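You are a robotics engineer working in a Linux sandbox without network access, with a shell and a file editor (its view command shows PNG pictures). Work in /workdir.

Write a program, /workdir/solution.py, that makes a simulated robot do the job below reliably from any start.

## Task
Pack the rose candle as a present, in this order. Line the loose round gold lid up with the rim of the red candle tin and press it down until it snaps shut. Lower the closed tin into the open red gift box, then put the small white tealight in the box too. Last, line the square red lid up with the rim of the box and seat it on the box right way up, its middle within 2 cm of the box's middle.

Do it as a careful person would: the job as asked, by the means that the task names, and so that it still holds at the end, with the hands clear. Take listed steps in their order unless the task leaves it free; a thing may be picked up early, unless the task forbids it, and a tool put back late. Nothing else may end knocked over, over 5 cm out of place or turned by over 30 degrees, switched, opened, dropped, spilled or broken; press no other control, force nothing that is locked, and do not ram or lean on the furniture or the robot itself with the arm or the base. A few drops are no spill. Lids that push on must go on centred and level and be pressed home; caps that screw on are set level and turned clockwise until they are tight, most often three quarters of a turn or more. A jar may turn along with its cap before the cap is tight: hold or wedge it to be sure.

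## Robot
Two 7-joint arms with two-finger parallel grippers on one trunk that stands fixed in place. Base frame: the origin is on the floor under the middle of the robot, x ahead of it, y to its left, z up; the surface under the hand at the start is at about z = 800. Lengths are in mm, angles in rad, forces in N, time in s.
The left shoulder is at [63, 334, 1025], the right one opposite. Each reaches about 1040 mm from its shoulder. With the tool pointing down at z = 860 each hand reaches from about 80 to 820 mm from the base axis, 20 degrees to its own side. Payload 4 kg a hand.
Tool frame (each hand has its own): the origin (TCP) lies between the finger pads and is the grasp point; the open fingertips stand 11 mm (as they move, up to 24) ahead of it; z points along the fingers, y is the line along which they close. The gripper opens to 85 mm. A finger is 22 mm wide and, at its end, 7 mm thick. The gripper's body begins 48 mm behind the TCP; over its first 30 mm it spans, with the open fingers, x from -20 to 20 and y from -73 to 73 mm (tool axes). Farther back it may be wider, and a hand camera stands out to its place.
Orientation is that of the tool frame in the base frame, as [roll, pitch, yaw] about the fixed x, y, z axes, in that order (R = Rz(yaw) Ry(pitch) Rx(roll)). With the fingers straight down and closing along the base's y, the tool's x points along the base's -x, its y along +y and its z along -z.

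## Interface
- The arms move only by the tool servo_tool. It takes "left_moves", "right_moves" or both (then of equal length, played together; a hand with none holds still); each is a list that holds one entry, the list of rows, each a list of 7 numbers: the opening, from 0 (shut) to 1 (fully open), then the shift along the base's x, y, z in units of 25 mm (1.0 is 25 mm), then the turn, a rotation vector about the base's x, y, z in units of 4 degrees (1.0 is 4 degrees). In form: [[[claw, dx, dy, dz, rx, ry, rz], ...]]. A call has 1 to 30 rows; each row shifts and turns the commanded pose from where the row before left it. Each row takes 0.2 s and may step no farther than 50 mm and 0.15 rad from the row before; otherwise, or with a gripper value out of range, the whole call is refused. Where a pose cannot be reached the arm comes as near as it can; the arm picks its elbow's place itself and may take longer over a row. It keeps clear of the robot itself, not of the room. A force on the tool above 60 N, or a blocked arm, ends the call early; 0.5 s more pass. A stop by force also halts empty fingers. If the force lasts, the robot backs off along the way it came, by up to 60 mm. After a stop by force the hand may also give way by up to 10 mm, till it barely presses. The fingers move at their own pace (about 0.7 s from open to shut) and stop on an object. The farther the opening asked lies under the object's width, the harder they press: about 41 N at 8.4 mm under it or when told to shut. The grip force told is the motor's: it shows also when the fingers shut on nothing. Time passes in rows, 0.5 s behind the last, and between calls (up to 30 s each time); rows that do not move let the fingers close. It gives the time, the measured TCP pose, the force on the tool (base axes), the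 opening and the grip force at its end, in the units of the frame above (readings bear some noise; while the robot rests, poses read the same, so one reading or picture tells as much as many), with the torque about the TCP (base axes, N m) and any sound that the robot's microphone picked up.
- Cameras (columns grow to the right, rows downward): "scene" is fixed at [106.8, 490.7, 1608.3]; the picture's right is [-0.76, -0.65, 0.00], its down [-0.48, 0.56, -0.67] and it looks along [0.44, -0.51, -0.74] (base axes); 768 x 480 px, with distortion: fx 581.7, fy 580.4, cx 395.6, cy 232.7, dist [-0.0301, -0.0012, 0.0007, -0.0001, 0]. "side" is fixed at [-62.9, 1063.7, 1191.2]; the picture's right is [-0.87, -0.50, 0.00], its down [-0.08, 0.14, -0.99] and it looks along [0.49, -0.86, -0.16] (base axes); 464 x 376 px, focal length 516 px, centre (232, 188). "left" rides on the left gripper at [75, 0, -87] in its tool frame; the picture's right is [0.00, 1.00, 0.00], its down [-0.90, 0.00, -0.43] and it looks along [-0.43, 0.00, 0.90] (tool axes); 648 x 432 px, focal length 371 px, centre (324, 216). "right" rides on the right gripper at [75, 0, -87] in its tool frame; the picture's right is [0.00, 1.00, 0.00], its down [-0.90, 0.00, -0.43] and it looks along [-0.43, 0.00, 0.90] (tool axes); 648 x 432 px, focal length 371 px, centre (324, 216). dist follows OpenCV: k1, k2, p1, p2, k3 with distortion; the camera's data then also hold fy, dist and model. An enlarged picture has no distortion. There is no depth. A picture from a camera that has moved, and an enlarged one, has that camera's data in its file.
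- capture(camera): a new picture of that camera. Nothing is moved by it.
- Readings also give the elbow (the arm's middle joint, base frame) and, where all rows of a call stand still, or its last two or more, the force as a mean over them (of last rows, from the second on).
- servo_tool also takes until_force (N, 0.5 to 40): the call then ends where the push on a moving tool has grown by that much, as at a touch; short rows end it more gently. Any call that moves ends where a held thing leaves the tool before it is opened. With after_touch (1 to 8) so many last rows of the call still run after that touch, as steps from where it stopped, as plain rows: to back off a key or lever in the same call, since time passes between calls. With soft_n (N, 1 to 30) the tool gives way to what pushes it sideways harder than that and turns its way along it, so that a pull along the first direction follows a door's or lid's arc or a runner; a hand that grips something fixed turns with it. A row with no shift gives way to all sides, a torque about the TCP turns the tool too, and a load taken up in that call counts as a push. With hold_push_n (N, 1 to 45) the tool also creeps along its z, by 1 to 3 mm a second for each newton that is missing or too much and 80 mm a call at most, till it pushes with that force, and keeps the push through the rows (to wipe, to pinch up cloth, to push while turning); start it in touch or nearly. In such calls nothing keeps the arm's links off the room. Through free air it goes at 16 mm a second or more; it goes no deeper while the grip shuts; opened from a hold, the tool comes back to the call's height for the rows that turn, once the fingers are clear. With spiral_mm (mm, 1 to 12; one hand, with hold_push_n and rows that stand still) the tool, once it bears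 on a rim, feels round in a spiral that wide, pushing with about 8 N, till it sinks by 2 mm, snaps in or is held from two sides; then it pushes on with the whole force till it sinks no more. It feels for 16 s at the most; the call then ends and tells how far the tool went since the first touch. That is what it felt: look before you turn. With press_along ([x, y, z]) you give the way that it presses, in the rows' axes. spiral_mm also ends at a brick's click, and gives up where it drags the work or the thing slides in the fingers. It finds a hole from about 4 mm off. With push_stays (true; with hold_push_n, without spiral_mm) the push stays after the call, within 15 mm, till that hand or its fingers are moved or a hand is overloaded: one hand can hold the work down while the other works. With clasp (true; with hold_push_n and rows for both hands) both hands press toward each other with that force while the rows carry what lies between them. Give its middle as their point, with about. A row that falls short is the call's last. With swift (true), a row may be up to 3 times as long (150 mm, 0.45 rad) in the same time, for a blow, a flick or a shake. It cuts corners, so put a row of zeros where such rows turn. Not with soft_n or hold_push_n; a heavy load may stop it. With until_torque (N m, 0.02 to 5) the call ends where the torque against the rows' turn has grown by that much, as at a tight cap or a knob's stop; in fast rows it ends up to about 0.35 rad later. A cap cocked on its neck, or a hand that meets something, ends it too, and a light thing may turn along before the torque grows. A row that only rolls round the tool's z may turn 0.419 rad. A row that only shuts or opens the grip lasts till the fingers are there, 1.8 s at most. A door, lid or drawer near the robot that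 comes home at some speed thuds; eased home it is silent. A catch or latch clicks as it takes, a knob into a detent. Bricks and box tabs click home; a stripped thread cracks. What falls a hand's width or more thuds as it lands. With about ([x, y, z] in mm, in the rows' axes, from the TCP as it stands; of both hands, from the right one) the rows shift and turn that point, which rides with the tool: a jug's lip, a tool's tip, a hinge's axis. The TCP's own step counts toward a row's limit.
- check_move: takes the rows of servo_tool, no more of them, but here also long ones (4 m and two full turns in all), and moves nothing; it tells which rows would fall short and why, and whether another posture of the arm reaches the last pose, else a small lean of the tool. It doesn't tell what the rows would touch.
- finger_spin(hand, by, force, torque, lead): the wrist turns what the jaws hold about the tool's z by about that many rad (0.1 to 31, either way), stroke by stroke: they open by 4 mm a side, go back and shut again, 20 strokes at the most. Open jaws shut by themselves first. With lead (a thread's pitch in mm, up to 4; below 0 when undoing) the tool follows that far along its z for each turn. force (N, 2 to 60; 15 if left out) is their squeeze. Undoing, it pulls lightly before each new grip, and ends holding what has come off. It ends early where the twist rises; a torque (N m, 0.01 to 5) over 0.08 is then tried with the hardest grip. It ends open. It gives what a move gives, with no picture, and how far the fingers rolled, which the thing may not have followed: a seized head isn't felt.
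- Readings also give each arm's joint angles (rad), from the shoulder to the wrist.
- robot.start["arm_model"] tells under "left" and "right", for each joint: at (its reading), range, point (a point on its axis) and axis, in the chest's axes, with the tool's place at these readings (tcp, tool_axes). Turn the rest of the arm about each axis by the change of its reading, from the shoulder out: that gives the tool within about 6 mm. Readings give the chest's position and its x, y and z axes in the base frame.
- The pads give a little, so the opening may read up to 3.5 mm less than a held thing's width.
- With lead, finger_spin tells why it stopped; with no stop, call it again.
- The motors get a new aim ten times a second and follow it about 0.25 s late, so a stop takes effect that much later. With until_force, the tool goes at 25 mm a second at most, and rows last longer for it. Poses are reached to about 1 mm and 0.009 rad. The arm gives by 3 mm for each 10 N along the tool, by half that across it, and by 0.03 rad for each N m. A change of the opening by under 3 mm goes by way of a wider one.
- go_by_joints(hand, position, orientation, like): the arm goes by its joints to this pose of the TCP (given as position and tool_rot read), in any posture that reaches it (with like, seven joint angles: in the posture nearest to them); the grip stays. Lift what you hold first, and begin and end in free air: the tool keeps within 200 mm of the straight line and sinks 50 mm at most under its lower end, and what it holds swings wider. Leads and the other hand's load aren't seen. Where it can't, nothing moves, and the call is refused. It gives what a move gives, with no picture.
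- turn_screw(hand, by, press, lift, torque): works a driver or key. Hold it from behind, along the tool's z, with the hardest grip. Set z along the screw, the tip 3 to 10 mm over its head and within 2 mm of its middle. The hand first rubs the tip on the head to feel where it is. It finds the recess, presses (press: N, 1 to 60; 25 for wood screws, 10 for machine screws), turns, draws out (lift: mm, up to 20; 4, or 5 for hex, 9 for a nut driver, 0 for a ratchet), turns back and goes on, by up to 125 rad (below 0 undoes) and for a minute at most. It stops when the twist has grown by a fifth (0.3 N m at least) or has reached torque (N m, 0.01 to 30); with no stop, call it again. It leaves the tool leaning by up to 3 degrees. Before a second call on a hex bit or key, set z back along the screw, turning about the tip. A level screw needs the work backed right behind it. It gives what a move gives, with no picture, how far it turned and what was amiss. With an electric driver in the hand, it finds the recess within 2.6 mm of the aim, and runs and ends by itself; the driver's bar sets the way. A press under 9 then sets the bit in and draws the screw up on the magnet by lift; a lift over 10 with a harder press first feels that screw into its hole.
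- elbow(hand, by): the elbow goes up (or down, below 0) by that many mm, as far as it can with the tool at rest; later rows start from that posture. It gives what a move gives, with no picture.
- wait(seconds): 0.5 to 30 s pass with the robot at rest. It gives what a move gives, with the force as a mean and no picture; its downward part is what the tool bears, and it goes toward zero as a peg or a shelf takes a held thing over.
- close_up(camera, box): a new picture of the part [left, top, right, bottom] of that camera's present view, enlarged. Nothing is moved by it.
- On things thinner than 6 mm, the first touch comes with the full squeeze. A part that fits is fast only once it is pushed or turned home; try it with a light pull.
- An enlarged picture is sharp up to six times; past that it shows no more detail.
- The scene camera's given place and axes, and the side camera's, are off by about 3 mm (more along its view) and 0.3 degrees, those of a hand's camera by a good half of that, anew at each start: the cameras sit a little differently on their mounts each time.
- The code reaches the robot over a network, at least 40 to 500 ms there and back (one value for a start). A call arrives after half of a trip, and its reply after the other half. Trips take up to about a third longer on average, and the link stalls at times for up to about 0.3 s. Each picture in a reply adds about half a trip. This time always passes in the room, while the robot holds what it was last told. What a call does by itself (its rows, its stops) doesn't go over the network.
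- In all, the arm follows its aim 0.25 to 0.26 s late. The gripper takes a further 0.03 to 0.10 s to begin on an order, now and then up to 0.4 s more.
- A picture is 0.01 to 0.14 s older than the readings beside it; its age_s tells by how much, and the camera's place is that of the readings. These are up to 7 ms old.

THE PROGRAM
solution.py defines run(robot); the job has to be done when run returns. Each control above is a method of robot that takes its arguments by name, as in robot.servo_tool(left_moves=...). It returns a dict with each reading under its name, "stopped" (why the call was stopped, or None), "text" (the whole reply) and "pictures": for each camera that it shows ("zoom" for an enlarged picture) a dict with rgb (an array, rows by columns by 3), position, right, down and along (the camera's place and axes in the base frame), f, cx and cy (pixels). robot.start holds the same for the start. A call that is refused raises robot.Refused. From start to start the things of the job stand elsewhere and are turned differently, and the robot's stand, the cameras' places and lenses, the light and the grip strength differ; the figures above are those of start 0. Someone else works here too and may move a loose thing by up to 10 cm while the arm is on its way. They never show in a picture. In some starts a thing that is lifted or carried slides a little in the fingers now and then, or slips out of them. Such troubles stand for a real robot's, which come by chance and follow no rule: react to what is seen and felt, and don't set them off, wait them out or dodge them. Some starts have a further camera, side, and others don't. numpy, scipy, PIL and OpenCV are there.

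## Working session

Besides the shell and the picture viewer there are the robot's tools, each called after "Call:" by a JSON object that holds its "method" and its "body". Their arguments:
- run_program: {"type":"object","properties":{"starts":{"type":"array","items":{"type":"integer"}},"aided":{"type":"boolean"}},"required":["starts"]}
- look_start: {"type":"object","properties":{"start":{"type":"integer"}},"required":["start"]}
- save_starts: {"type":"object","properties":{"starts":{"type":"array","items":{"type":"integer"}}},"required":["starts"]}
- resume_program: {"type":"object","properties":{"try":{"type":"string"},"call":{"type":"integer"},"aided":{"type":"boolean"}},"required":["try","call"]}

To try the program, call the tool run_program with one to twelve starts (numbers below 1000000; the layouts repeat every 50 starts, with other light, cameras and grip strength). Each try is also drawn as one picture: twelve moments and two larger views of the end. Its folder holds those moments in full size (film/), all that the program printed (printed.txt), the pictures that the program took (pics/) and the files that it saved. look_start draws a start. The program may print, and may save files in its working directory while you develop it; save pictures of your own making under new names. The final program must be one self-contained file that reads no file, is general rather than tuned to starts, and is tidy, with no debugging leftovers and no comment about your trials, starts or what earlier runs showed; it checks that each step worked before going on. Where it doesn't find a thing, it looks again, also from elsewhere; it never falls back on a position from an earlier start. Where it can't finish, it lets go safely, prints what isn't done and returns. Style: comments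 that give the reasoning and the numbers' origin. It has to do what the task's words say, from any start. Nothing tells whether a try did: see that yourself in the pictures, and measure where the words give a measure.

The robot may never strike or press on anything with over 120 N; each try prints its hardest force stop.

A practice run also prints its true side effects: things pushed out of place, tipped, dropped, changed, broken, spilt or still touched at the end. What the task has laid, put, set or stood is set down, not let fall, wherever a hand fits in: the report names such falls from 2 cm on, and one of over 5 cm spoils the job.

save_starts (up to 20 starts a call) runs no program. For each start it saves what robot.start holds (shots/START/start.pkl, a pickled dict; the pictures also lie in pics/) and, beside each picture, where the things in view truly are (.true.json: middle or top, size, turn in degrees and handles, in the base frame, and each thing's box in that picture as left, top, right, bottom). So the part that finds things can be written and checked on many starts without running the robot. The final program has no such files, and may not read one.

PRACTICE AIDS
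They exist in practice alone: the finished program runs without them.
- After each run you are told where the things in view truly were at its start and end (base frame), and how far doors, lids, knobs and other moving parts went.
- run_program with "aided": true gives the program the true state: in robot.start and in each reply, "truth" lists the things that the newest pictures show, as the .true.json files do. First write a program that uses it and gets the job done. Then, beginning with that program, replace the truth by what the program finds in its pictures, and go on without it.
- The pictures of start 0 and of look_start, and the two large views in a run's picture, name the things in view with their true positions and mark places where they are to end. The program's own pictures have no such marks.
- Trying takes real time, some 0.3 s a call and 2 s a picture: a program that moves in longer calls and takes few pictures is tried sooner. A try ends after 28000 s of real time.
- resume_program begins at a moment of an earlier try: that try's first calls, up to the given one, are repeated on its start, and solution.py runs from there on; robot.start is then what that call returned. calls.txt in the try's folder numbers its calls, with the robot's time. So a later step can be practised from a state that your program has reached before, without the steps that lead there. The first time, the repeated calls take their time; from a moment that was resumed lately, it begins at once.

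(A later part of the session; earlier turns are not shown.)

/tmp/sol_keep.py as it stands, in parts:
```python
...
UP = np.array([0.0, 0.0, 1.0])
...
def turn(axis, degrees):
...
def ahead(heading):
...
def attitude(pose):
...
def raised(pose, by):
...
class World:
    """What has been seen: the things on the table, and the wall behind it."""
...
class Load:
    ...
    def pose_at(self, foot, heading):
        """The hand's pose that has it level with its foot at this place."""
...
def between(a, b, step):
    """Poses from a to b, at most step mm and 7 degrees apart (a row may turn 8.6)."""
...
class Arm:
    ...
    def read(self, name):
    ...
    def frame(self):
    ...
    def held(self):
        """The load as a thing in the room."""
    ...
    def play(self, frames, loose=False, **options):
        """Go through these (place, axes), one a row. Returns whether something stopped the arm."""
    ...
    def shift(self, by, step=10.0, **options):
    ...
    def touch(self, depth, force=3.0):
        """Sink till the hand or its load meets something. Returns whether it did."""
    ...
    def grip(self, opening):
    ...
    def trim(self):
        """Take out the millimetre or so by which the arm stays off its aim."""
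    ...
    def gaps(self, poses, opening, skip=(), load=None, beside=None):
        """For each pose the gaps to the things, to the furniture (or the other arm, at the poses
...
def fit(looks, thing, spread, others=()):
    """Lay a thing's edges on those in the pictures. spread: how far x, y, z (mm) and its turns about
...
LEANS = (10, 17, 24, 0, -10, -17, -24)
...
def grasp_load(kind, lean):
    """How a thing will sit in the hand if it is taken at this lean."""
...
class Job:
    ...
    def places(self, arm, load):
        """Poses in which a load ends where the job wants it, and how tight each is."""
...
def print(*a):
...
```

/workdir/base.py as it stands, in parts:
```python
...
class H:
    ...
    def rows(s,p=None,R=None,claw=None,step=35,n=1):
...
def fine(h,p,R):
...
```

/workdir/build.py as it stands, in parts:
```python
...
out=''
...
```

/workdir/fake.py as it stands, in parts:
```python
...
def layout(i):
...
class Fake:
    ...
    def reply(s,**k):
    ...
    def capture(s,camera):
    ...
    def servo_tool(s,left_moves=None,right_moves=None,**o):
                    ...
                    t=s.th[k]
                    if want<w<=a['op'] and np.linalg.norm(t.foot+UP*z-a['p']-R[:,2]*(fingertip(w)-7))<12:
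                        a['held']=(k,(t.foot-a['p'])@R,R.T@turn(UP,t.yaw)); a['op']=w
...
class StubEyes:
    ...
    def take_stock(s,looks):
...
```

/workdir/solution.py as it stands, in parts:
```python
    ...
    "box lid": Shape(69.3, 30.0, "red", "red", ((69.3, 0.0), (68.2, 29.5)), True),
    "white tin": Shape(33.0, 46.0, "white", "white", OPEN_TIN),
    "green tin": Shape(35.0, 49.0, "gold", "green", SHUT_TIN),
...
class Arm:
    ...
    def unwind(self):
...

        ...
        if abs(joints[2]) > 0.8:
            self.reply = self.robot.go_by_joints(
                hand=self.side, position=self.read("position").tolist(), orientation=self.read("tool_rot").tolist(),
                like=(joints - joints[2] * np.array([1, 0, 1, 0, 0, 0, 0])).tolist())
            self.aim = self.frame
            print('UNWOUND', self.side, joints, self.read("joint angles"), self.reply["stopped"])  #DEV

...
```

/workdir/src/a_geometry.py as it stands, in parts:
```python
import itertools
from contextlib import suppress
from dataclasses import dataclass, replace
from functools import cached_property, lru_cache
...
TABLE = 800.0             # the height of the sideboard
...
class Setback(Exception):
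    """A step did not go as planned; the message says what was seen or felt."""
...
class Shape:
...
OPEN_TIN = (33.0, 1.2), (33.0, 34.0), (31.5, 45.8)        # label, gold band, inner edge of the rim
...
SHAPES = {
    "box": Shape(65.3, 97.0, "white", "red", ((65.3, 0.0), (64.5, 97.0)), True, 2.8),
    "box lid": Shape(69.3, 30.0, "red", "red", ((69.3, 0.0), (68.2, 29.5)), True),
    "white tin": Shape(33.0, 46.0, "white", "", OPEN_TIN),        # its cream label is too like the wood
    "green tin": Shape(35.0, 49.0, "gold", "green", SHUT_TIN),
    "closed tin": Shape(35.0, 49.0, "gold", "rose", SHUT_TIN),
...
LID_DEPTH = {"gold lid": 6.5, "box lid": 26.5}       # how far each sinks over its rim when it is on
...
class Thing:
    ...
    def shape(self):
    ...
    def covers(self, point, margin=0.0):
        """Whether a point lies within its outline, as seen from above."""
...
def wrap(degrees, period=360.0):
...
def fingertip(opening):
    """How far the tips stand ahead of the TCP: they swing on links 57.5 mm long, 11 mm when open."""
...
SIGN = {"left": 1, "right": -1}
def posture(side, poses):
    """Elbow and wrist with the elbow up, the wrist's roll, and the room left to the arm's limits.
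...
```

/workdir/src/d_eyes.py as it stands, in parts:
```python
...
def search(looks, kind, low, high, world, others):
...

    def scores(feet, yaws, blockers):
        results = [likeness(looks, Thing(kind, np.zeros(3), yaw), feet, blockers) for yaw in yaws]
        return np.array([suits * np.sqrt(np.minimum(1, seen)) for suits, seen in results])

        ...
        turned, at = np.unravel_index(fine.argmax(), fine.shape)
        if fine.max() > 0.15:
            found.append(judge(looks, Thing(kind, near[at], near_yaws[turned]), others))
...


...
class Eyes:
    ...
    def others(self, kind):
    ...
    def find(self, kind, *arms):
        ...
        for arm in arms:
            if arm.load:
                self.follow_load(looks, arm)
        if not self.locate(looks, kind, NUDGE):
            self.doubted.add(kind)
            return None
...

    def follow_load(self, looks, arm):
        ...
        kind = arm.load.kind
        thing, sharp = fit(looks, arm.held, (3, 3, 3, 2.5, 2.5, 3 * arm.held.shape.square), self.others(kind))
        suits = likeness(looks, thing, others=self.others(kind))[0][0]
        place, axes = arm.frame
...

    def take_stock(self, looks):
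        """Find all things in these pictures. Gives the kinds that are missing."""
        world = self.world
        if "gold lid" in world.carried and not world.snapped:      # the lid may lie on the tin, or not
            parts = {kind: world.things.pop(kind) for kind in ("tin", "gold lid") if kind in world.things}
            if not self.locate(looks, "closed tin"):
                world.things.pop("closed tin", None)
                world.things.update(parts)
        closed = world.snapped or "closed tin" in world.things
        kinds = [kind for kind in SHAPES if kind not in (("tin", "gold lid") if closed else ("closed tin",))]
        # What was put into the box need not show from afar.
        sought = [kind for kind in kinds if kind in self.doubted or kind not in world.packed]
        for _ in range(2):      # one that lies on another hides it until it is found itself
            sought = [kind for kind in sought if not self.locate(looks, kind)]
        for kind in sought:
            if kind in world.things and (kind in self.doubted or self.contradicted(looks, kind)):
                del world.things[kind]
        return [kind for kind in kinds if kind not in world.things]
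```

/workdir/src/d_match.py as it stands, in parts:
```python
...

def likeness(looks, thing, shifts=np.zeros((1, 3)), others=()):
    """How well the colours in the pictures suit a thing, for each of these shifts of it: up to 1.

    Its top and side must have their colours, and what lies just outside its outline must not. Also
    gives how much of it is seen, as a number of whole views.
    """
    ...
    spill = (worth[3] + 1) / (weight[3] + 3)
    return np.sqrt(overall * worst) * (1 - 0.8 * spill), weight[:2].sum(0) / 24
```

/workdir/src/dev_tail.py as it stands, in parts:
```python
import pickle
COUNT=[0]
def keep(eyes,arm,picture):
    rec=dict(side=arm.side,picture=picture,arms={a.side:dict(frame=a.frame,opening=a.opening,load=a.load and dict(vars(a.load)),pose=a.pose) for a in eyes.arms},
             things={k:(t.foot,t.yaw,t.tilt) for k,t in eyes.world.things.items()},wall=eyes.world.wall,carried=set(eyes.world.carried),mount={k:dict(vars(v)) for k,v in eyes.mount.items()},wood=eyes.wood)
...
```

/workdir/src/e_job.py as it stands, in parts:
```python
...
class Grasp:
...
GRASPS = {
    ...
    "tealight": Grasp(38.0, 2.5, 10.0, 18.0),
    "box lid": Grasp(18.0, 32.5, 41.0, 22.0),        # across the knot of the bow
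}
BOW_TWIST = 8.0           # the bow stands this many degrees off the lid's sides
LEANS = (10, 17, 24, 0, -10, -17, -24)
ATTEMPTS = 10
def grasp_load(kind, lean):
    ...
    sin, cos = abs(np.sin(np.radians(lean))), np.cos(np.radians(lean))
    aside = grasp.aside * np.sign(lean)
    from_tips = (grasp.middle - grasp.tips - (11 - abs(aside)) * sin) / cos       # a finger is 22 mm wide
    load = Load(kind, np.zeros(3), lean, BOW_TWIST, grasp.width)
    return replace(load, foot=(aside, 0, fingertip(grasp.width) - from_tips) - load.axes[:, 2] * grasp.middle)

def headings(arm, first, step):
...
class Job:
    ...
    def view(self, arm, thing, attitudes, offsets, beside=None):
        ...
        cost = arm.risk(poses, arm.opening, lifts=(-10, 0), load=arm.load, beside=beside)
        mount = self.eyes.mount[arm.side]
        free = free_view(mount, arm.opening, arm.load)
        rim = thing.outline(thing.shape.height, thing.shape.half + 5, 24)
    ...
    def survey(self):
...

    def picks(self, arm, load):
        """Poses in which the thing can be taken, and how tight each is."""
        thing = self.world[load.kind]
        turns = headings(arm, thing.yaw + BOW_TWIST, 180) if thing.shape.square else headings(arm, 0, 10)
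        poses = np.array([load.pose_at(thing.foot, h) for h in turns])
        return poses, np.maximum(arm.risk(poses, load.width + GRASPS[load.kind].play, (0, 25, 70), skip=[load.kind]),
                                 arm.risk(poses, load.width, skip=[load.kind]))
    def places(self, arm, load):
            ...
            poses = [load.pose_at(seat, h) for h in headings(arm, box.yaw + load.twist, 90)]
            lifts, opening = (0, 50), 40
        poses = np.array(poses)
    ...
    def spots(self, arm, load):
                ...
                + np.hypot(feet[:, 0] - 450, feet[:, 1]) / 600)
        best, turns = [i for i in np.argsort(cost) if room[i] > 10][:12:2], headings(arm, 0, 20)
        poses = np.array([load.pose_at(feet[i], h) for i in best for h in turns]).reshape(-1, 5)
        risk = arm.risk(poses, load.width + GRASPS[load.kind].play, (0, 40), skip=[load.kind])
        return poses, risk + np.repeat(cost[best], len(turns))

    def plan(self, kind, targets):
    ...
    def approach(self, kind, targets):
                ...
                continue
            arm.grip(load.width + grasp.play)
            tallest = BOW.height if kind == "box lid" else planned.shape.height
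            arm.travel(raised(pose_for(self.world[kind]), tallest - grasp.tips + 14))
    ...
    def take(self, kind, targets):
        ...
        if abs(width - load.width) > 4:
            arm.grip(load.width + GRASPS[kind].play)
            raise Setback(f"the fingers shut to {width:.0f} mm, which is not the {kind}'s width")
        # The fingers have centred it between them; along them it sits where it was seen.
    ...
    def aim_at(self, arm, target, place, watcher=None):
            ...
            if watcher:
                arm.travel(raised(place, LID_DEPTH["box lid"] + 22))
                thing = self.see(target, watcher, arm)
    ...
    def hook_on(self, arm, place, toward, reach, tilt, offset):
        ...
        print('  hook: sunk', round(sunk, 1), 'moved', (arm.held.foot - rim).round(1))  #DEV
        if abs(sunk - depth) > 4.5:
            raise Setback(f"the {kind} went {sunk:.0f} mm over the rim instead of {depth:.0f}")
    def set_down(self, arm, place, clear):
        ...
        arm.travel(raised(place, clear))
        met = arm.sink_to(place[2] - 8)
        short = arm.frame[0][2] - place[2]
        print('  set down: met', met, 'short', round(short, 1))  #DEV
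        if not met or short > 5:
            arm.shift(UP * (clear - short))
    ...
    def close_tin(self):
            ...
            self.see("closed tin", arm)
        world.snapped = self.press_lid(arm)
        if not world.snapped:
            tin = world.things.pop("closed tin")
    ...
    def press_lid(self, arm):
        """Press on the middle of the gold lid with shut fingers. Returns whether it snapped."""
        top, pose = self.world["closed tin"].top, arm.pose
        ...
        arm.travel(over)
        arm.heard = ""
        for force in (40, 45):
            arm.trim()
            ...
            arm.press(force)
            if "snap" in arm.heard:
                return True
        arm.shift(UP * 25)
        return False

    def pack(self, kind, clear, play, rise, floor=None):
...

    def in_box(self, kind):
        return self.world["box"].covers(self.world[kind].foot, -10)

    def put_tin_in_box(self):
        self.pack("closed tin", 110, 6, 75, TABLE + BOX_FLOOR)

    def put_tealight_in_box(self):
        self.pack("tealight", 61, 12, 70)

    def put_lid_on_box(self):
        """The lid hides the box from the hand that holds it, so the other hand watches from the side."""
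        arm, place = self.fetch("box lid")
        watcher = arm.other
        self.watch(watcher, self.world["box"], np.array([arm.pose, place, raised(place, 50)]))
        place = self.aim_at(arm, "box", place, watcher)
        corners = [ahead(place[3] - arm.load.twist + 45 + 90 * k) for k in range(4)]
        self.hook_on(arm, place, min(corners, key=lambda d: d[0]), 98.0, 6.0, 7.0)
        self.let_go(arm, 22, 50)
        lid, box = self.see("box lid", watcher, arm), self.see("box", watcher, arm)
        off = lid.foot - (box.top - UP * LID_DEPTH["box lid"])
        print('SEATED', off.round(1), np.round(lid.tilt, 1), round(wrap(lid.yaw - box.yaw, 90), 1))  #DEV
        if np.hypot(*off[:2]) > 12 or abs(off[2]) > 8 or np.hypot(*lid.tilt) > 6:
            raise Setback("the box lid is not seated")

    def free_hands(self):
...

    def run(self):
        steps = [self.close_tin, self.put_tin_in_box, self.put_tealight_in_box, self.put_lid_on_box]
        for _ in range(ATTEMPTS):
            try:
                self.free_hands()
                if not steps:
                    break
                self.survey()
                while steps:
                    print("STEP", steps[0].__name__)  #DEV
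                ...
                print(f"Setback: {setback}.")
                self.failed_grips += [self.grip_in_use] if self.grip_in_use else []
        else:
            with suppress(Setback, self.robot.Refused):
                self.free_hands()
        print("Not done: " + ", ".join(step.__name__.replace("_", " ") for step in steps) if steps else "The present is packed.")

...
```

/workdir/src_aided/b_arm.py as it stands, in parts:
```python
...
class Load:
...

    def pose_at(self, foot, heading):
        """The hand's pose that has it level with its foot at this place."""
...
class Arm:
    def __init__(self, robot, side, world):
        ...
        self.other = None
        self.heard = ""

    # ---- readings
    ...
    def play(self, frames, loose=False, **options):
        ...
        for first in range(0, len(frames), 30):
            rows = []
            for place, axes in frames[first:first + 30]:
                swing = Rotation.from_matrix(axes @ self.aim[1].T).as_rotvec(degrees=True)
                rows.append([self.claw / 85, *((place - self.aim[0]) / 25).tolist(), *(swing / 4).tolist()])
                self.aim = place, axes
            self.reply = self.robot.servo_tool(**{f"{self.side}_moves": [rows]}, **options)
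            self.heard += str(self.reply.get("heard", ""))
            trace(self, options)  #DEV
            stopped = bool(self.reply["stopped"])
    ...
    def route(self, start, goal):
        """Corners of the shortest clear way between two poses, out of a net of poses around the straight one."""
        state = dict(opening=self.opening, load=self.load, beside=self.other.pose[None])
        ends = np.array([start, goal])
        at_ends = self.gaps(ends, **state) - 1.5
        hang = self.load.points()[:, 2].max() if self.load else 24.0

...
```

```bash
cd /workdir && export OMP_NUM_THREADS=1 && python3 - <<'E'
s=open('src/a_geometry.py').read()
s=s.replace('''Shape(33.0, 46.0, "white", "", OPEN_TIN),        # its cream label is too like the wood''','''Shape(33.0, 46.0, "white", "white", OPEN_TIN),''')
open('src/a_geometry.py','w').write(s)
s=open('src/d_match.py').read()
s=s.replace("def likeness(looks, thing, shifts=np.zeros((1, 3)), others=()):","def likeness(looks, thing, shifts=np.zeros((1, 3)), others=(), strict=1):")
s=s.replace("""    Its top and side must have their colours, and what lies just outside its outline must not. Also
    gives how much of it is seen, as a number of whole views.""","""    Its top and side must have their colours, and what lies just outside its outline must not; strict
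    weighs the latter. Also gives how much of it is seen, as a number of whole views.""")
s=s.replace("(1 - 0.8 * spill), weight","(1 - 0.8 * spill) ** strict, weight")
open('src/d_match.py','w').write(s)
s=open('src/d_eyes.py').read()
s=s.replace("""        results = [likeness(looks, Thing(kind, np.zeros(3), yaw), feet, blockers) for yaw in yaws]
""","""        strict = 1 if shape.square else 2.5      # the edge of any white surface is half like a candle
        results = [likeness(looks, Thing(kind, np.zeros(3), yaw), feet, blockers, strict) for yaw in yaws]
""")
s=s.replace("if fine.max() > 0.15:","if fine.max() > 0.1:")
open('src/d_eyes.py','w').write(s)
E
python3 t_rank.py 014 015
```

```text
 11 box #0 1.04/0.00 box l #0 1.04/0.00 white #12 0.72/0.19 green #2 0.78/0.24 tin #0 0.67/0.04 gold  #0 0.92/0.00 teali #0 1.24/0.00 34s
  3 box #0 1.16/0.00 box l #0 1.04/0.00 white #0 0.76/0.10 green #1 0.83/0.00 tin #0 0.88/0.00 gold  #0 0.98/0.00 teali #0 1.22/0.00 20s
  0 box #0 1.01/0.00 box l #0 1.22/0.00 white #2 0.74/0.13 green #0 0.87/0.00 tin #0 0.72/0.14 gold  #0 0.90/0.00 teali #0 1.24/0.00 28s
  1 box #0 1.19/0.00 box l #0 1.12/0.00 white #6 0.57/0.18 green #5 0.82/0.17 tin #8 0.75/0.03 gold  #0 1.01/0.00 teali #0 1.24/0.00 33s
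 10 box #0 1.18/0.00 box l #0 1.06/0.00 white #4 0.67/0.05 green #3 0.77/0.19 tin #7 0.67/0.11 gold  #0 0.97/0.00 teali #0 1.26/0.00 35s
 12 box #0 1.21/0.00 box l #0 1.20/0.00 white #0 0.55/0.04 green #0 0.83/0.00 tin #3 0.87/0.05 gold  #0 1.13/0.00 teali #0 1.21/0.00 25s
 13 box #0 1.21/0.00 box l #0 1.18/0.00 white #5 0.74/0.20 green #0 0.84/0.00 tin #0 0.90/0.00 gold  #0 1.00/0.00 teali #0 1.26/0.00 22s
  2 box #0 1.12/0.00 box l #0 0.98/0.00 white #6 0.78/0.03 green #2 0.75/0.20 tin #3 0.69/0.03 gold  #0 0.89/0.00 teali #0 1.15/0.00 33s
  4 box #0 1.22/0.00 box l #0 1.10/0.00 white #0 0.71/0.10 green #2 0.74/0.15 tin #0 0.81/0.00 gold  #0 0.95/0.00 teali #0 1.17/0.00 26s
  5 box #0 1.06/0.00 box l #0 1.20/0.00 white #7 0.76/0.08 green #0 0.80/0.00 tin #2 0.68/0.05 gold  #0 0.94/0.00 teali #0 1.23/0.00 32s
  6 box #0 1.00/0.00 box l #0 1.14/0.00 white #4 0.75/0.21 green #0 0.82/0.00 tin #0 0.80/0.13 gold  #0 0.91/0.00 teali #0 1.25/0.00 28s
  7 box #0 1.17/0.00 box l #0 1.09/0.00 white #3 0.69/0.07 green #0 0.91/0.00 tin #11 0.68/0.06 gold  #0 0.98/0.00 teali #0 0.96/0.00 29s
  8 box #0 1.19/0.00 box l #0 0.99/0.00 white #0 0.66/0.14 green #1 0.74/0.15 tin #2 0.75/0.05 gold  #0 0.95/0.00 teali #0 1.17/0.00 36s
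  9 box #0 1.19/0.00 box l #0 1.16/0.00 white #5 0.68/0.24 green #4 0.77/0.18 tin #11 0.74/0.05 gold  #0 0.99/0.00 teali #0 1.24/0.00 32s
```

```bash
cd /workdir && python3 build.py && cp solution.py /tmp/sol_keep.py && cat >> solution.py <<'E'

def run(robot):
    w=World(); w.wall=850
    r=Arm(robot,'right',w); r.claw=45
    def lid():
        return [x for x in robot.capture(camera='right')['truth'] if x['name']=='box lid'][0]
    def go(c):
        r.play([(p[:3],attitude(p)) for p in between(r.pose,np.array(c,float),30)])
    for lean,along in [(-24,22),(-24,0),(0,0),(-24,-22)]:
        t=lid(); h=t['yaw']+8
        load=grasp_load('box lid',lean); p=load.pose_at(np.array([*t['centre'][:2],800.])+ahead(h)*along,h)
        go(raised(p,35)); go(p); r.trim(); r.grip(0); out=[]
        for d in ([0,0,30,0,0],[-50,-60,45,0,0],[-90,0,45,0,0],[-30,-60,45,0,0],[0,0,30,0,0]):
            go(p+d); u=lid(); rel=(np.array(u['centre'])-r.frame[0])@turn(UP,h)-(np.array(t['centre'])-p[:3])@turn(UP,h)
            out.append('%s t%d y%.0f o%.0f'%(rel.round().astype(int),u['tilt'],u['yaw']-t['yaw'],r.opening))
            if r.opening<5: break
        builtins.print(lean,along,*out)
        r.touch(35); r.grip(45); r.shift(UP*45)
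E
```

```text
(no output)
```

Call:
{"method": "resume_program", "body": {"try": "015_start8", "call": 126, "aided": true}}

```text
start 8: the program ran to its end; ended at 340 s after 72 calls; force stops 0; side effects: none; picture: runs/018_start8/film.png
truly, at the start (base frame, mm): rose tin candle middle [720.0, 224.0, 823.0], turned -175.0 degrees; gift box middle [641.0, -8.0, 848.0], turned -155.0 degrees; tealight middle [569.0, 272.0, 808.0], turned -137.0 degrees; box lid middle [645.0, -193.0, 826.0], turned -83.0 degrees; tin lid middle [490.0, 280.0, 805.0], turned -90.0 degrees; vanilla tin candle middle [560.0, 180.0, 823.0], turned -90.0 degrees; tin lid middle [600.0, 380.0, 844.0], turned -90.0 degrees; sage tin candle middle [600.0, 380.0, 823.0], turned -90.0 degrees
truly, at the end (base frame, mm): rose tin candle middle [655.0, -14.0, 827.0], turned -175.0 degrees; gift box middle [641.0, -8.0, 848.0], turned -155.0 degrees; tealight middle [654.0, -13.0, 862.0], turned -134.0 degrees; box lid middle [645.0, -195.0, 826.0], turned -82.0 degrees; tin lid middle [655.0, -14.0, 848.0], turned -170.0 degrees; vanilla tin candle middle [560.0, 180.0, 823.0], turned -90.0 degrees; taper candle middle [519.0, 540.0, 809.0], turned 5.0 degrees; taper candle middle [579.0, 540.0, 809.0], turned 5.0 degrees; tin lid middle [600.0, 380.0, 844.0], turned -90.0 degrees
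-24 22 [2 0 0] t0 y0 o18 [ 1  0 -1] t0 y0 o18 [ 1 -1  0] t0 y0 o18 [ 2 -1 -1] t0 y0 o18 [ 1 -1  0] t0 y0 o18
-24 0 [1 0 0] t0 y0 o18 [ 0 -1  0] t0 y0 o18 [1 0 0] t0 y0 o18 [1 0 1] t0 y0 o18 [1 0 0] t0 y0 o18
0 0 [2 0 0] t4 y1 o18 [ 2  0 -1] t4 y1 o18 [1 0 0] t4 y1 o18 [ 1  0 -1] t4 y1 o18 [ 1  0 -1] t4 y1 o18
-24 -22 [0 1 0] t0 y0 o18 [ 0  0 -1] t0 y0 o18 [0 0 0] t0 y0 o18 [-1  0 -1] t0 y0 o18 [-1  0  0] t0 y0 o18
```

```bash
cd /workdir && cp /tmp/sol_keep.py solution.py && cat >> solution.py <<'E'

def run(robot):
    w=World(); w.wall=850
    r=Arm(robot,'right',w); r.claw=34
    def lid():
        return [x for x in robot.capture(camera='right')['truth'] if x['name']=='box lid'][0]
    def go(c):
        r.play([(p[:3],attitude(p)) for p in between(r.pose,np.array(c,float),30)])
    for lean,along in [(-24,0),(-24,-10),(-24,-20),(-24,15),(-24,30),(0,0),(0,15),(0,25)]:
        t=lid(); h=t['yaw']+8; out=[]
        load=grasp_load('box lid',lean); p=load.pose_at(np.array([*t['centre'][:2],800.])+ahead(h)*along,h)
        go(raised(p,30))
        for up in (18,15,12,9,6,3):
            go(raised(p,up)); r.trim(); r.grip(0); out.append('%d:%.1f'%(up,r.opening)); op=r.opening; r.grip(34)
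            if op>17.2: break
        builtins.print(lean,along,*out)
        go(raised(p,30))
E
```

```text
(no output)
```

Call:
{"method": "resume_program", "body": {"try": "015_start8", "call": 126, "aided": true}}

```text
start 8: the program ran to its end; ended at 455 s after 136 calls; force stops 0; side effects: none; picture: runs/019_start8/film.png
truly, at the start (base frame, mm): rose tin candle middle [720.0, 224.0, 823.0], turned -175.0 degrees; gift box middle [641.0, -8.0, 848.0], turned -155.0 degrees; tealight middle [569.0, 272.0, 808.0], turned -137.0 degrees; box lid middle [645.0, -193.0, 826.0], turned -83.0 degrees; tin lid middle [490.0, 280.0, 805.0], turned -90.0 degrees; vanilla tin candle middle [560.0, 180.0, 823.0], turned -90.0 degrees; tin lid middle [600.0, 380.0, 844.0], turned -90.0 degrees; sage tin candle middle [600.0, 380.0, 823.0], turned -90.0 degrees
truly, at the end (base frame, mm): gift box middle [641.0, -8.0, 848.0], turned -155.0 degrees; tealight middle [654.0, -13.0, 862.0], turned -134.0 degrees; box lid middle [639.0, -186.0, 826.0], turned -83.0 degrees; tin lid middle [655.0, -14.0, 848.0], turned -170.0 degrees; taper candle middle [519.0, 540.0, 809.0], turned 5.0 degrees; vanilla tin candle middle [560.0, 180.0, 823.0], turned -90.0 degrees; taper candle middle [579.0, 540.0, 809.0], turned 5.0 degrees; tin lid middle [600.0, 380.0, 844.0], turned -90.0 degrees
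-24 0 18:0.3 15:0.0 12:0.2 9:18.0
-24 -10 18:0.0 15:0.0 12:16.5 9:16.2 6:18.1
-24 -20 18:0.3 15:0.1 12:0.0 9:18.1
-24 15 18:0.0 15:0.0 12:0.1 9:18.7
-24 30 18:0.2 15:0.1 12:17.9
0 0 18:0.0 15:0.0 12:16.7 9:18.4
0 15 18:0.1 15:0.1 12:18.1
0 25 18:0.0 15:18.1
```

```bash
cd /workdir && export OMP_NUM_THREADS=1 && python3 - <<'E'
def sub(f,*pairs):
    s=open(f).read()
    for a,b in pairs:
        assert s.count(a)==1,(f,a,s.count(a))
        s=s.replace(a,b)
    open(f,'w').write(s)
open('sub.py','w').write('''def sub(f,*pairs):
    s=open(f).read()
    for a,b in pairs:
        assert s.count(a)==1,(f,a,s.count(a))
        s=s.replace(a,b)
    open(f,'w').write(s)
''')
sub('src/b_arm.py',
("""    def pose_at(self, foot, heading):""","""    def sagged(self):
        \"\"\"As low as its edge comes if it slides by 5 mm and tips by 10 degrees.\"\"\"
        return replace(self, foot=self.foot - self.axes[:, 2] * (5 + 0.18 * SHAPES[self.kind].half))

    def pose_at(self, foot, heading):"""),
("""            rows = []
            for place, axes in frames[first:first + 30]:
                swing = Rotation.from_matrix(axes @ self.aim[1].T).as_rotvec(degrees=True)
                rows.append([self.claw / 85, *((place - self.aim[0]) / 25).tolist(), *(swing / 4).tolist()])
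                self.aim = place, axes
            self.reply = self.robot.servo_tool(**{f"{self.side}_moves": [rows]}, **options)
            self.heard += str(self.reply.get("heard", ""))
""","""            rows, aims = [], [self.aim, *frames[first:first + 30]]
            for (place, axes), (next_place, next_axes) in zip(aims, aims[1:]):
                swing = Rotation.from_matrix(next_axes @ axes.T).as_rotvec(degrees=True)
                rows.append([self.claw / 85, *((next_place - place) / 25).tolist(), *(swing / 4).tolist()])
            self.reply = self.robot.servo_tool(**{f"{self.side}_moves": [rows]}, **options)
            self.aim = aims[-1]
            self.world.snapped |= "hold_push_n" in options and "snap" in str(self.reply.get("heard"))
"""),
("""        self.heard = ""
""",""),
("""            self.reply = self.robot.go_by_joints(
                hand=self.side, position=self.read("position").tolist(), orientation=self.read("tool_rot").tolist(),
                like=(joints - joints[2] * np.array([1, 0, 1, 0, 0, 0, 0])).tolist())
            self.aim = self.frame
            print('UNWOUND',""","""            with suppress(self.robot.Refused):
                self.reply = self.robot.go_by_joints(
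                    hand=self.side, position=self.read("position").tolist(), orientation=self.read("tool_rot").tolist(),
                    like=(joints - joints[2] * np.array([1, 0, 1, 0, 0, 0, 0])).tolist())
            self.aim = self.frame
            print('  UNWOUND',"""),
("""        state = dict(opening=self.opening, load=self.load, beside=self.other.pose[None])
""","""        load = self.load and self.load.sagged()
        state = dict(opening=self.opening, load=load, beside=self.other.pose[None])
"""),
("hang = self.load.points()[:, 2].max() if self.load else 24.0","hang = load.points()[:, 2].max() if load else 24.0"),
)
sub('src/d_eyes.py',
("""        thing, sharp = fit(looks, arm.held, (3, 3, 3, 2.5, 2.5, 3 * arm.held.shape.square), self.others(kind))
""","""        slant = 2.5 * (kind != "tealight")      # which is too small to show its slant
        thing, sharp = fit(looks, arm.held, (3, 3, 3, slant, slant, 3 * arm.held.shape.square), self.others(kind))
"""))
sub('src/e_job.py',
("""    "box lid": Grasp(18.0, 32.5, 41.0, 22.0),        # across the knot of the bow""",
 """    "box lid": Grasp(18.0, 32.5, 41.0, 22.0, -22.0),      # across a loop of the bow, which is taller than the knot"""),
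("""    aside = grasp.aside * np.sign(lean)
    from_tips = (grasp.middle - grasp.tips - (11 - abs(aside)) * sin) / cos       # a finger is 22 mm wide
""","""    aside = grasp.aside * np.copysign(1, lean)
    from_tips = (grasp.middle - grasp.tips - (11 - grasp.aside) * sin) / cos       # a finger is 22 mm wide
"""),
("""        mount = self.eyes.mount[arm.side]
""","""        if arm.load:
            cost += arm.risk(poses, arm.opening, lifts=(-10,), load=arm.load.sagged()).clip(0, 0.6)
        mount = self.eyes.mount[arm.side]
"""),
("""    def picks(self, arm, load):""","""    def in_box(self, kind):
        return self.world["box"].covers(self.world[kind].foot, -10)

    def open_for(self, kind):
        \"\"\"The opening with which the fingers come down on a thing; in the box, 3 mm a side has to do.\"\"\"
        return GRASPS[kind].width + (6 if kind == "closed tin" and self.in_box(kind) else GRASPS[kind].play)

    def picks(self, arm, load):"""),
("""        turns = headings(arm, thing.yaw + BOW_TWIST, 180) if thing.shape.square else headings(arm, 0, 10)
        poses = np.array([load.pose_at(thing.foot, h) for h in turns])
        return poses, np.maximum(arm.risk(poses, load.width + GRASPS[load.kind].play, (0, 25, 70), skip=[load.kind]),""",
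"""        first, step = (thing.yaw + BOW_TWIST, 180) if thing.shape.square else (self.world["box"].yaw + 45, 10)
        poses = np.array([load.pose_at(thing.foot, h) for h in headings(arm, first, step)])
        return poses, np.maximum(arm.risk(poses, self.open_for(load.kind), (0, 25, 70), skip=[load.kind]),"""),
("lifts, opening = (0, 50), 40","lifts, opening = (0, LID_DEPTH[\"box lid\"] + HOVER), 40"),
("arm.travel(raised(place, LID_DEPTH[\"box lid\"] + 22))","arm.travel(raised(place, LID_DEPTH[\"box lid\"] + HOVER))"),
("LEANS = (","HOVER = 30.0              # the box lid comes in this high over the rim, in case it has sagged\nLEANS = ("),
("""            arm.grip(load.width + grasp.play)
            tallest""","""            arm.grip(self.open_for(kind))
            tallest"""),
("""            arm.grip(load.width + GRASPS[kind].play)
            raise""","""            arm.grip(self.open_for(kind))
            raise"""),
("if abs(sunk - depth) > 4.5:","if abs(sunk - depth) > 3.5 + depth / 6:"),
("""        met = arm.sink_to(place[2] - 8)""","""        met = arm.sink_to(place[2] - 12)"""),
("if not met or short > 5:","if not met or short > 8:"),
("""        world = self.world
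        if "closed tin" in world.things:      # the lid lies on it already
""","""        world = self.world
        if world.snapped:
            return
        if "closed tin" in world.things:      # the lid lies on it already
"""),
("""        world.snapped = self.press_lid(arm)
""","""        self.press_lid(arm)
"""),
("with shut fingers. Returns whether it snapped.","with shut fingers till it is heard to snap."),
("""        arm.heard = ""
""",""),
("""            if "snap" in arm.heard:
                return True
        arm.shift(UP * 25)
        return False
""","""            if self.world.snapped:
                return
        arm.shift(UP * 25)
"""),
("""    def in_box(self, kind):
        return self.world["box"].covers(self.world[kind].foot, -10)

    def put_tin_in_box""","""    def put_tin_in_box"""),
("""        arm, place = self.fetch("box lid")
        watcher = arm.other
        self.watch(watcher, self.world["box"], np.array([arm.pose, place, raised(place, 50)]))
        place = self.aim_at(arm, "box", place, watcher)
        corners = [ahead(place[3] - arm.load.twist + 45 + 90 * k) for k in range(4)]
        self.hook_on(arm, place, min(corners, key=lambda d: d[0]), 98.0, 6.0, 7.0)
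        self.let_go(arm, 22, 50)
        lid, box = self.see("box lid", watcher, arm), self.see("box", watcher, arm)
        off = lid.foot - (box.top - UP * LID_DEPTH["box lid"])
        print('SEATED', off.round(1), np.round(lid.tilt, 1), round(wrap(lid.yaw - box.yaw, 90), 1))  #DEV
        if np.hypot(*off[:2]) > 12 or abs(off[2]) > 8 or np.hypot(*lid.tilt) > 6:
            raise Setback("the box lid is not seated")
""","""        world = self.world
        if "box lid" not in world.packed:
            arm, place = self.fetch("box lid")
            watcher = arm.other
            self.watch(watcher, world["box"], np.array([arm.pose, place, raised(place, 50)]))
            place = self.aim_at(arm, "box", place, watcher)
            corners = [ahead(place[3] - arm.load.twist + 45 + 90 * k) for k in range(4)]
            self.hook_on(arm, place, min(corners, key=lambda d: d[0]), 98.0, 6.0, 7.0)
            self.let_go(arm, 22, 50)
            world.packed.add("box lid")
            self.see("box lid", watcher, arm)
        # It can only lie level and this low with the rim inside it. The box was last seen before
        # the lid drew it along, by up to 10 mm.
        lid = world["box lid"]
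        off = lid.foot - (world["box"].top - UP * LID_DEPTH["box lid"])
        print('  SEATED', off.round(1), np.round(lid.tilt, 1))  #DEV
        if np.hypot(*off[:2]) > 18 or abs(off[2]) > 8 or np.hypot(*lid.tilt) > 6:
            world.packed.remove("box lid")
            raise Setback("the box lid is not seated")
"""),
("""        for _ in range(ATTEMPTS):
            try:
                self.free_hands()
                if not steps:
                    break
                self.survey()
""","""        setbacks = []
        while steps and len(setbacks) < ATTEMPTS and setbacks[-3:].count(setbacks[-1:] and setbacks[-1]) < 3:
            try:
                self.free_hands()
                self.survey()
"""),
("""                self.failed_grips += [self.grip_in_use] if self.grip_in_use else []
        else:
            with suppress(Setback, self.robot.Refused):
                self.free_hands()
""","""                setbacks.append(str(setback))
                self.failed_grips += [self.grip_in_use] if self.grip_in_use else []
        self.finish()
"""),
("""    def run(self):""","""    def finish(self):
        \"\"\"Leave the hands empty and clear; what has no place to go is lowered where it is.\"\"\"
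        for _ in range(3):
            try:
                return self.free_hands()
            except (Setback, self.robot.Refused) as setback:
                print(f"Setback: {setback}.")
            for arm in (arm for arm in self.arms if arm.load):
                with suppress(Setback, self.robot.Refused):
                    arm.sink_to(arm.frame[0][2] - (arm.held.foot[2] - TABLE) - 10)
                    self.let_go(arm, 12, 45)

    def run(self):"""),
)
sub('src/e_job.py',("""        setbacks = []
        while steps and len(setbacks) < ATTEMPTS and setbacks[-3:].count(setbacks[-1:] and setbacks[-1]) < 3:
""","""        setbacks = Counter()
        while steps and sum(setbacks.values()) < ATTEMPTS and max(setbacks.values(), default=0) < 4:
"""),("setbacks.append(str(setback))","setbacks[str(setback)] += 1"))
sub('src/a_geometry.py',("import itertools\n","import itertools\nfrom collections import Counter\n"))
sub('fake.py',("np.linalg.norm(t.foot+UP*z-a['p']-R[:,2]*(fingertip(w)-7))<12:","np.linalg.norm(t.foot+UP*z-a['p']-R[:,2]*(fingertip(w)-7))<(30 if w==18 else 12):"))
E
python3 build.py && time python3 fake.py "range(0,60)"
```

```text
42 14 111 ['Setback: the right hand has no room to put the box lid down.', 'Setback: the right hand has no room to put the box lid down.', 'Setback: the right hand has no room to put the box lid down.', 'Setback: the right hand has no room to put the box lid down.', 'Setback: the right hand has no room to put the box lid down.', 'Not done: put lid on box']
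real	7m10.454s
user	13m24.366s
sys	0m11.205s
```

```bash
cd /workdir && export OMP_NUM_THREADS=1 && grep -E 'plan|STEP' /tmp/fake_42.txt | head; grep -h 'plan box lid' /tmp/fake_*.txt | awk '{print $5}' | sort -n | tr '\n' ' '; python3 - <<'E'
from fake import *
th,w=layout(42); print({k:(t.foot[:2].round().tolist(),round(t.yaw)) for k,t in th.items()},w)
E
```

```text
STEP close_tin
  plan gold lid left 0.19 [440. 230. 820.  84.  17.] [667. 365. 859.  60.  17.]
STEP put_tin_in_box
  plan closed tin left 0.72 [667. 373. 853. 124. -24.] [649. -80. 856. 174. -24.]
STEP put_tealight_in_box
  plan tealight right 0.2 [520. -12. 828. -36.  17.] [648. -80. 880.  -6.  17.]
STEP put_lid_on_box
  plan box lid right 0.79 [ 614. -333.  857. -181.    0.] [ 520. -273.  857. -180.    0.]
0.06 0.08 0.09 0.1 0.1 0.1 0.1 0.1 0.1 0.11 0.12 0.12 0.13 0.13 0.14 0.14 0.15 0.15 0.16 0.16 0.16 0.17 0.17 0.17 0.17 0.17 0.18 0.18 0.19 0.19 0.2 0.2 0.2 0.23 0.23 0.23 0.23 0.24 0.26 0.26 0.27 0.27 0.28 0.29 0.3 0.3 0.31 0.34 0.35 0.36 0.36 0.37 0.37 0.37 0.38 0.4 0.41 0.41 0.41 0.43 0.43 0.44 0.48 0.5 0.51 0.53 0.56 0.63 0.64 0.68 0.7 0.73 0.76 0.79 0.8 0.8 0.82 0.88 1.1 1.49 {'white tin': ([510.0, 130.0], -90), 'green tin': ([550.0, 330.0], -90), 'gold lid': ([440.0, 230.0], -90), 'box': ([631.0, -79.0], 129), 'box lid': ([592.0, -333.0], 171), 'tin': ([667.0, 364.0], -134), 'tealight': ([524.0, -15.0], 154)} 800.0
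```

```bash
cd /workdir && export OMP_NUM_THREADS=1 && python3 - <<'E'
from fake import *
f=Fake(42); j=S.Job(f); j.eyes.take_stock([]); w=j.world
for k in('tin','gold lid','tealight'): del w.things[k]
for arm in j.arms:
  for lean in LEANS:
    load=grasp_load('box lid',lean); P,r=j.picks(arm,load); Q,s=j.places(arm,load)
    ok=posture(arm.side,P)[3]>-30
    print(arm.side,lean,[(round(p[3]),g.round().tolist()) for p,g in zip(P[ok],np.min([arm.gaps(raised(P[ok],l),40,skip=['box lid']) for l in (0,70)],0))] if ok.any() else '', [round(q[3]) for q in Q[np.isfinite(s)]])
E
```

```text
left 10  []
left 17  []
left 24  [317]
left 0  []
left -10  []
left -17  []
left -24  [137]
right 10 [(-361, [100.0, 57.0, -15.0]), (-181, [100.0, -10.0, 57.0]), (-1, [100.0, 57.0, -13.0])] []
right 17 [(-361, [100.0, 85.0, -16.0]), (-181, [100.0, -33.0, 32.0]), (-1, [100.0, 85.0, -12.0])] []
right 24 [(-361, [100.0, 121.0, -18.0]), (-181, [100.0, -51.0, 1.0]), (-1, [100.0, 121.0, -18.0])] [-313, -43]
right 0 [(-361, [100.0, 39.0, -15.0]), (-181, [100.0, 26.0, 76.0]), (-1, [100.0, 39.0, -13.0])] []
right -10 [(-361, [100.0, -10.0, -15.0]), (-181, [100.0, 57.0, 33.0]), (-1, [100.0, -10.0, -13.0])] []
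right -17 [(-361, [100.0, -33.0, -15.0]), (-181, [100.0, 85.0, 8.0]), (-1, [100.0, -33.0, -13.0])] []
right -24 [(-361, [100.0, -51.0, -15.0]), (-181, [100.0, 121.0, -18.0]), (-1, [100.0, -51.0, -13.0])] [-223, -133]
```

```bash
cd /workdir && export OMP_NUM_THREADS=1 && python3 - <<'E'
from sub import sub
sub('src/e_job.py',
("HOVER = 30.0              # the box lid comes in this high over the rim, in case it has sagged\n",
 "HOVERS = (32, 26, 20)     # the box lid comes in as high over the rim as the shelf allows, in case it has sagged\n"),
("LID_DEPTH[\"box lid\"] + HOVER), 40","LID_DEPTH[\"box lid\"] + HOVERS[-1]), 40"),
("""                arm.travel(raised(place, LID_DEPTH["box lid"] + HOVER))
""","""                poses = np.array([raised(place, LID_DEPTH["box lid"] + hover) for hover in HOVERS])
                arm.travel(self.nearest(arm, poses, arm.risk(poses, arm.opening) + (0, 0.2, 0.4), "reach the box"))
"""),
("LEANS = (10, 17, 24, 0, -10, -17, -24)","LEANS = (0, 10, 17, 21, 25, -10, -17, -21, -25)"),
("""        best, turns = [i for i in np.argsort(cost) if room[i] > 10][:12:2], headings(arm, 0, 20)
        poses = np.array([load.pose_at(feet[i], h) for i in best for h in turns]).reshape(-1, 5)
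        risk = arm.risk(poses, load.width + GRASPS[load.kind].play, (0, 40), skip=[load.kind])
        return poses, risk + np.repeat(cost[best], len(turns))
""","""        best, turns = [i for i in np.argsort(cost) if room[i] > 10][:40:3], headings(arm, 0, 20)
        poses = np.array([load.pose_at(feet[i], h) for i in best for h in turns]).reshape(-1, 5)
        risk = arm.risk(poses, load.width + GRASPS[load.kind].play, (0, 40), skip=[load.kind])
        if load.kind == "box lid":      # the bow is left pointing the way in which the wrist has most choice
            risk += abs(wrap(poses[:, 3] - 50 * SIGN[arm.side], 180)) / 100
        return poses, risk + np.repeat(cost[best], len(turns))
"""))
E
python3 build.py && time python3 fake.py "[42]+list(range(60,100))"
```

```text
real	5m7.189s
user	9m50.315s
sys	0m8.164s
```

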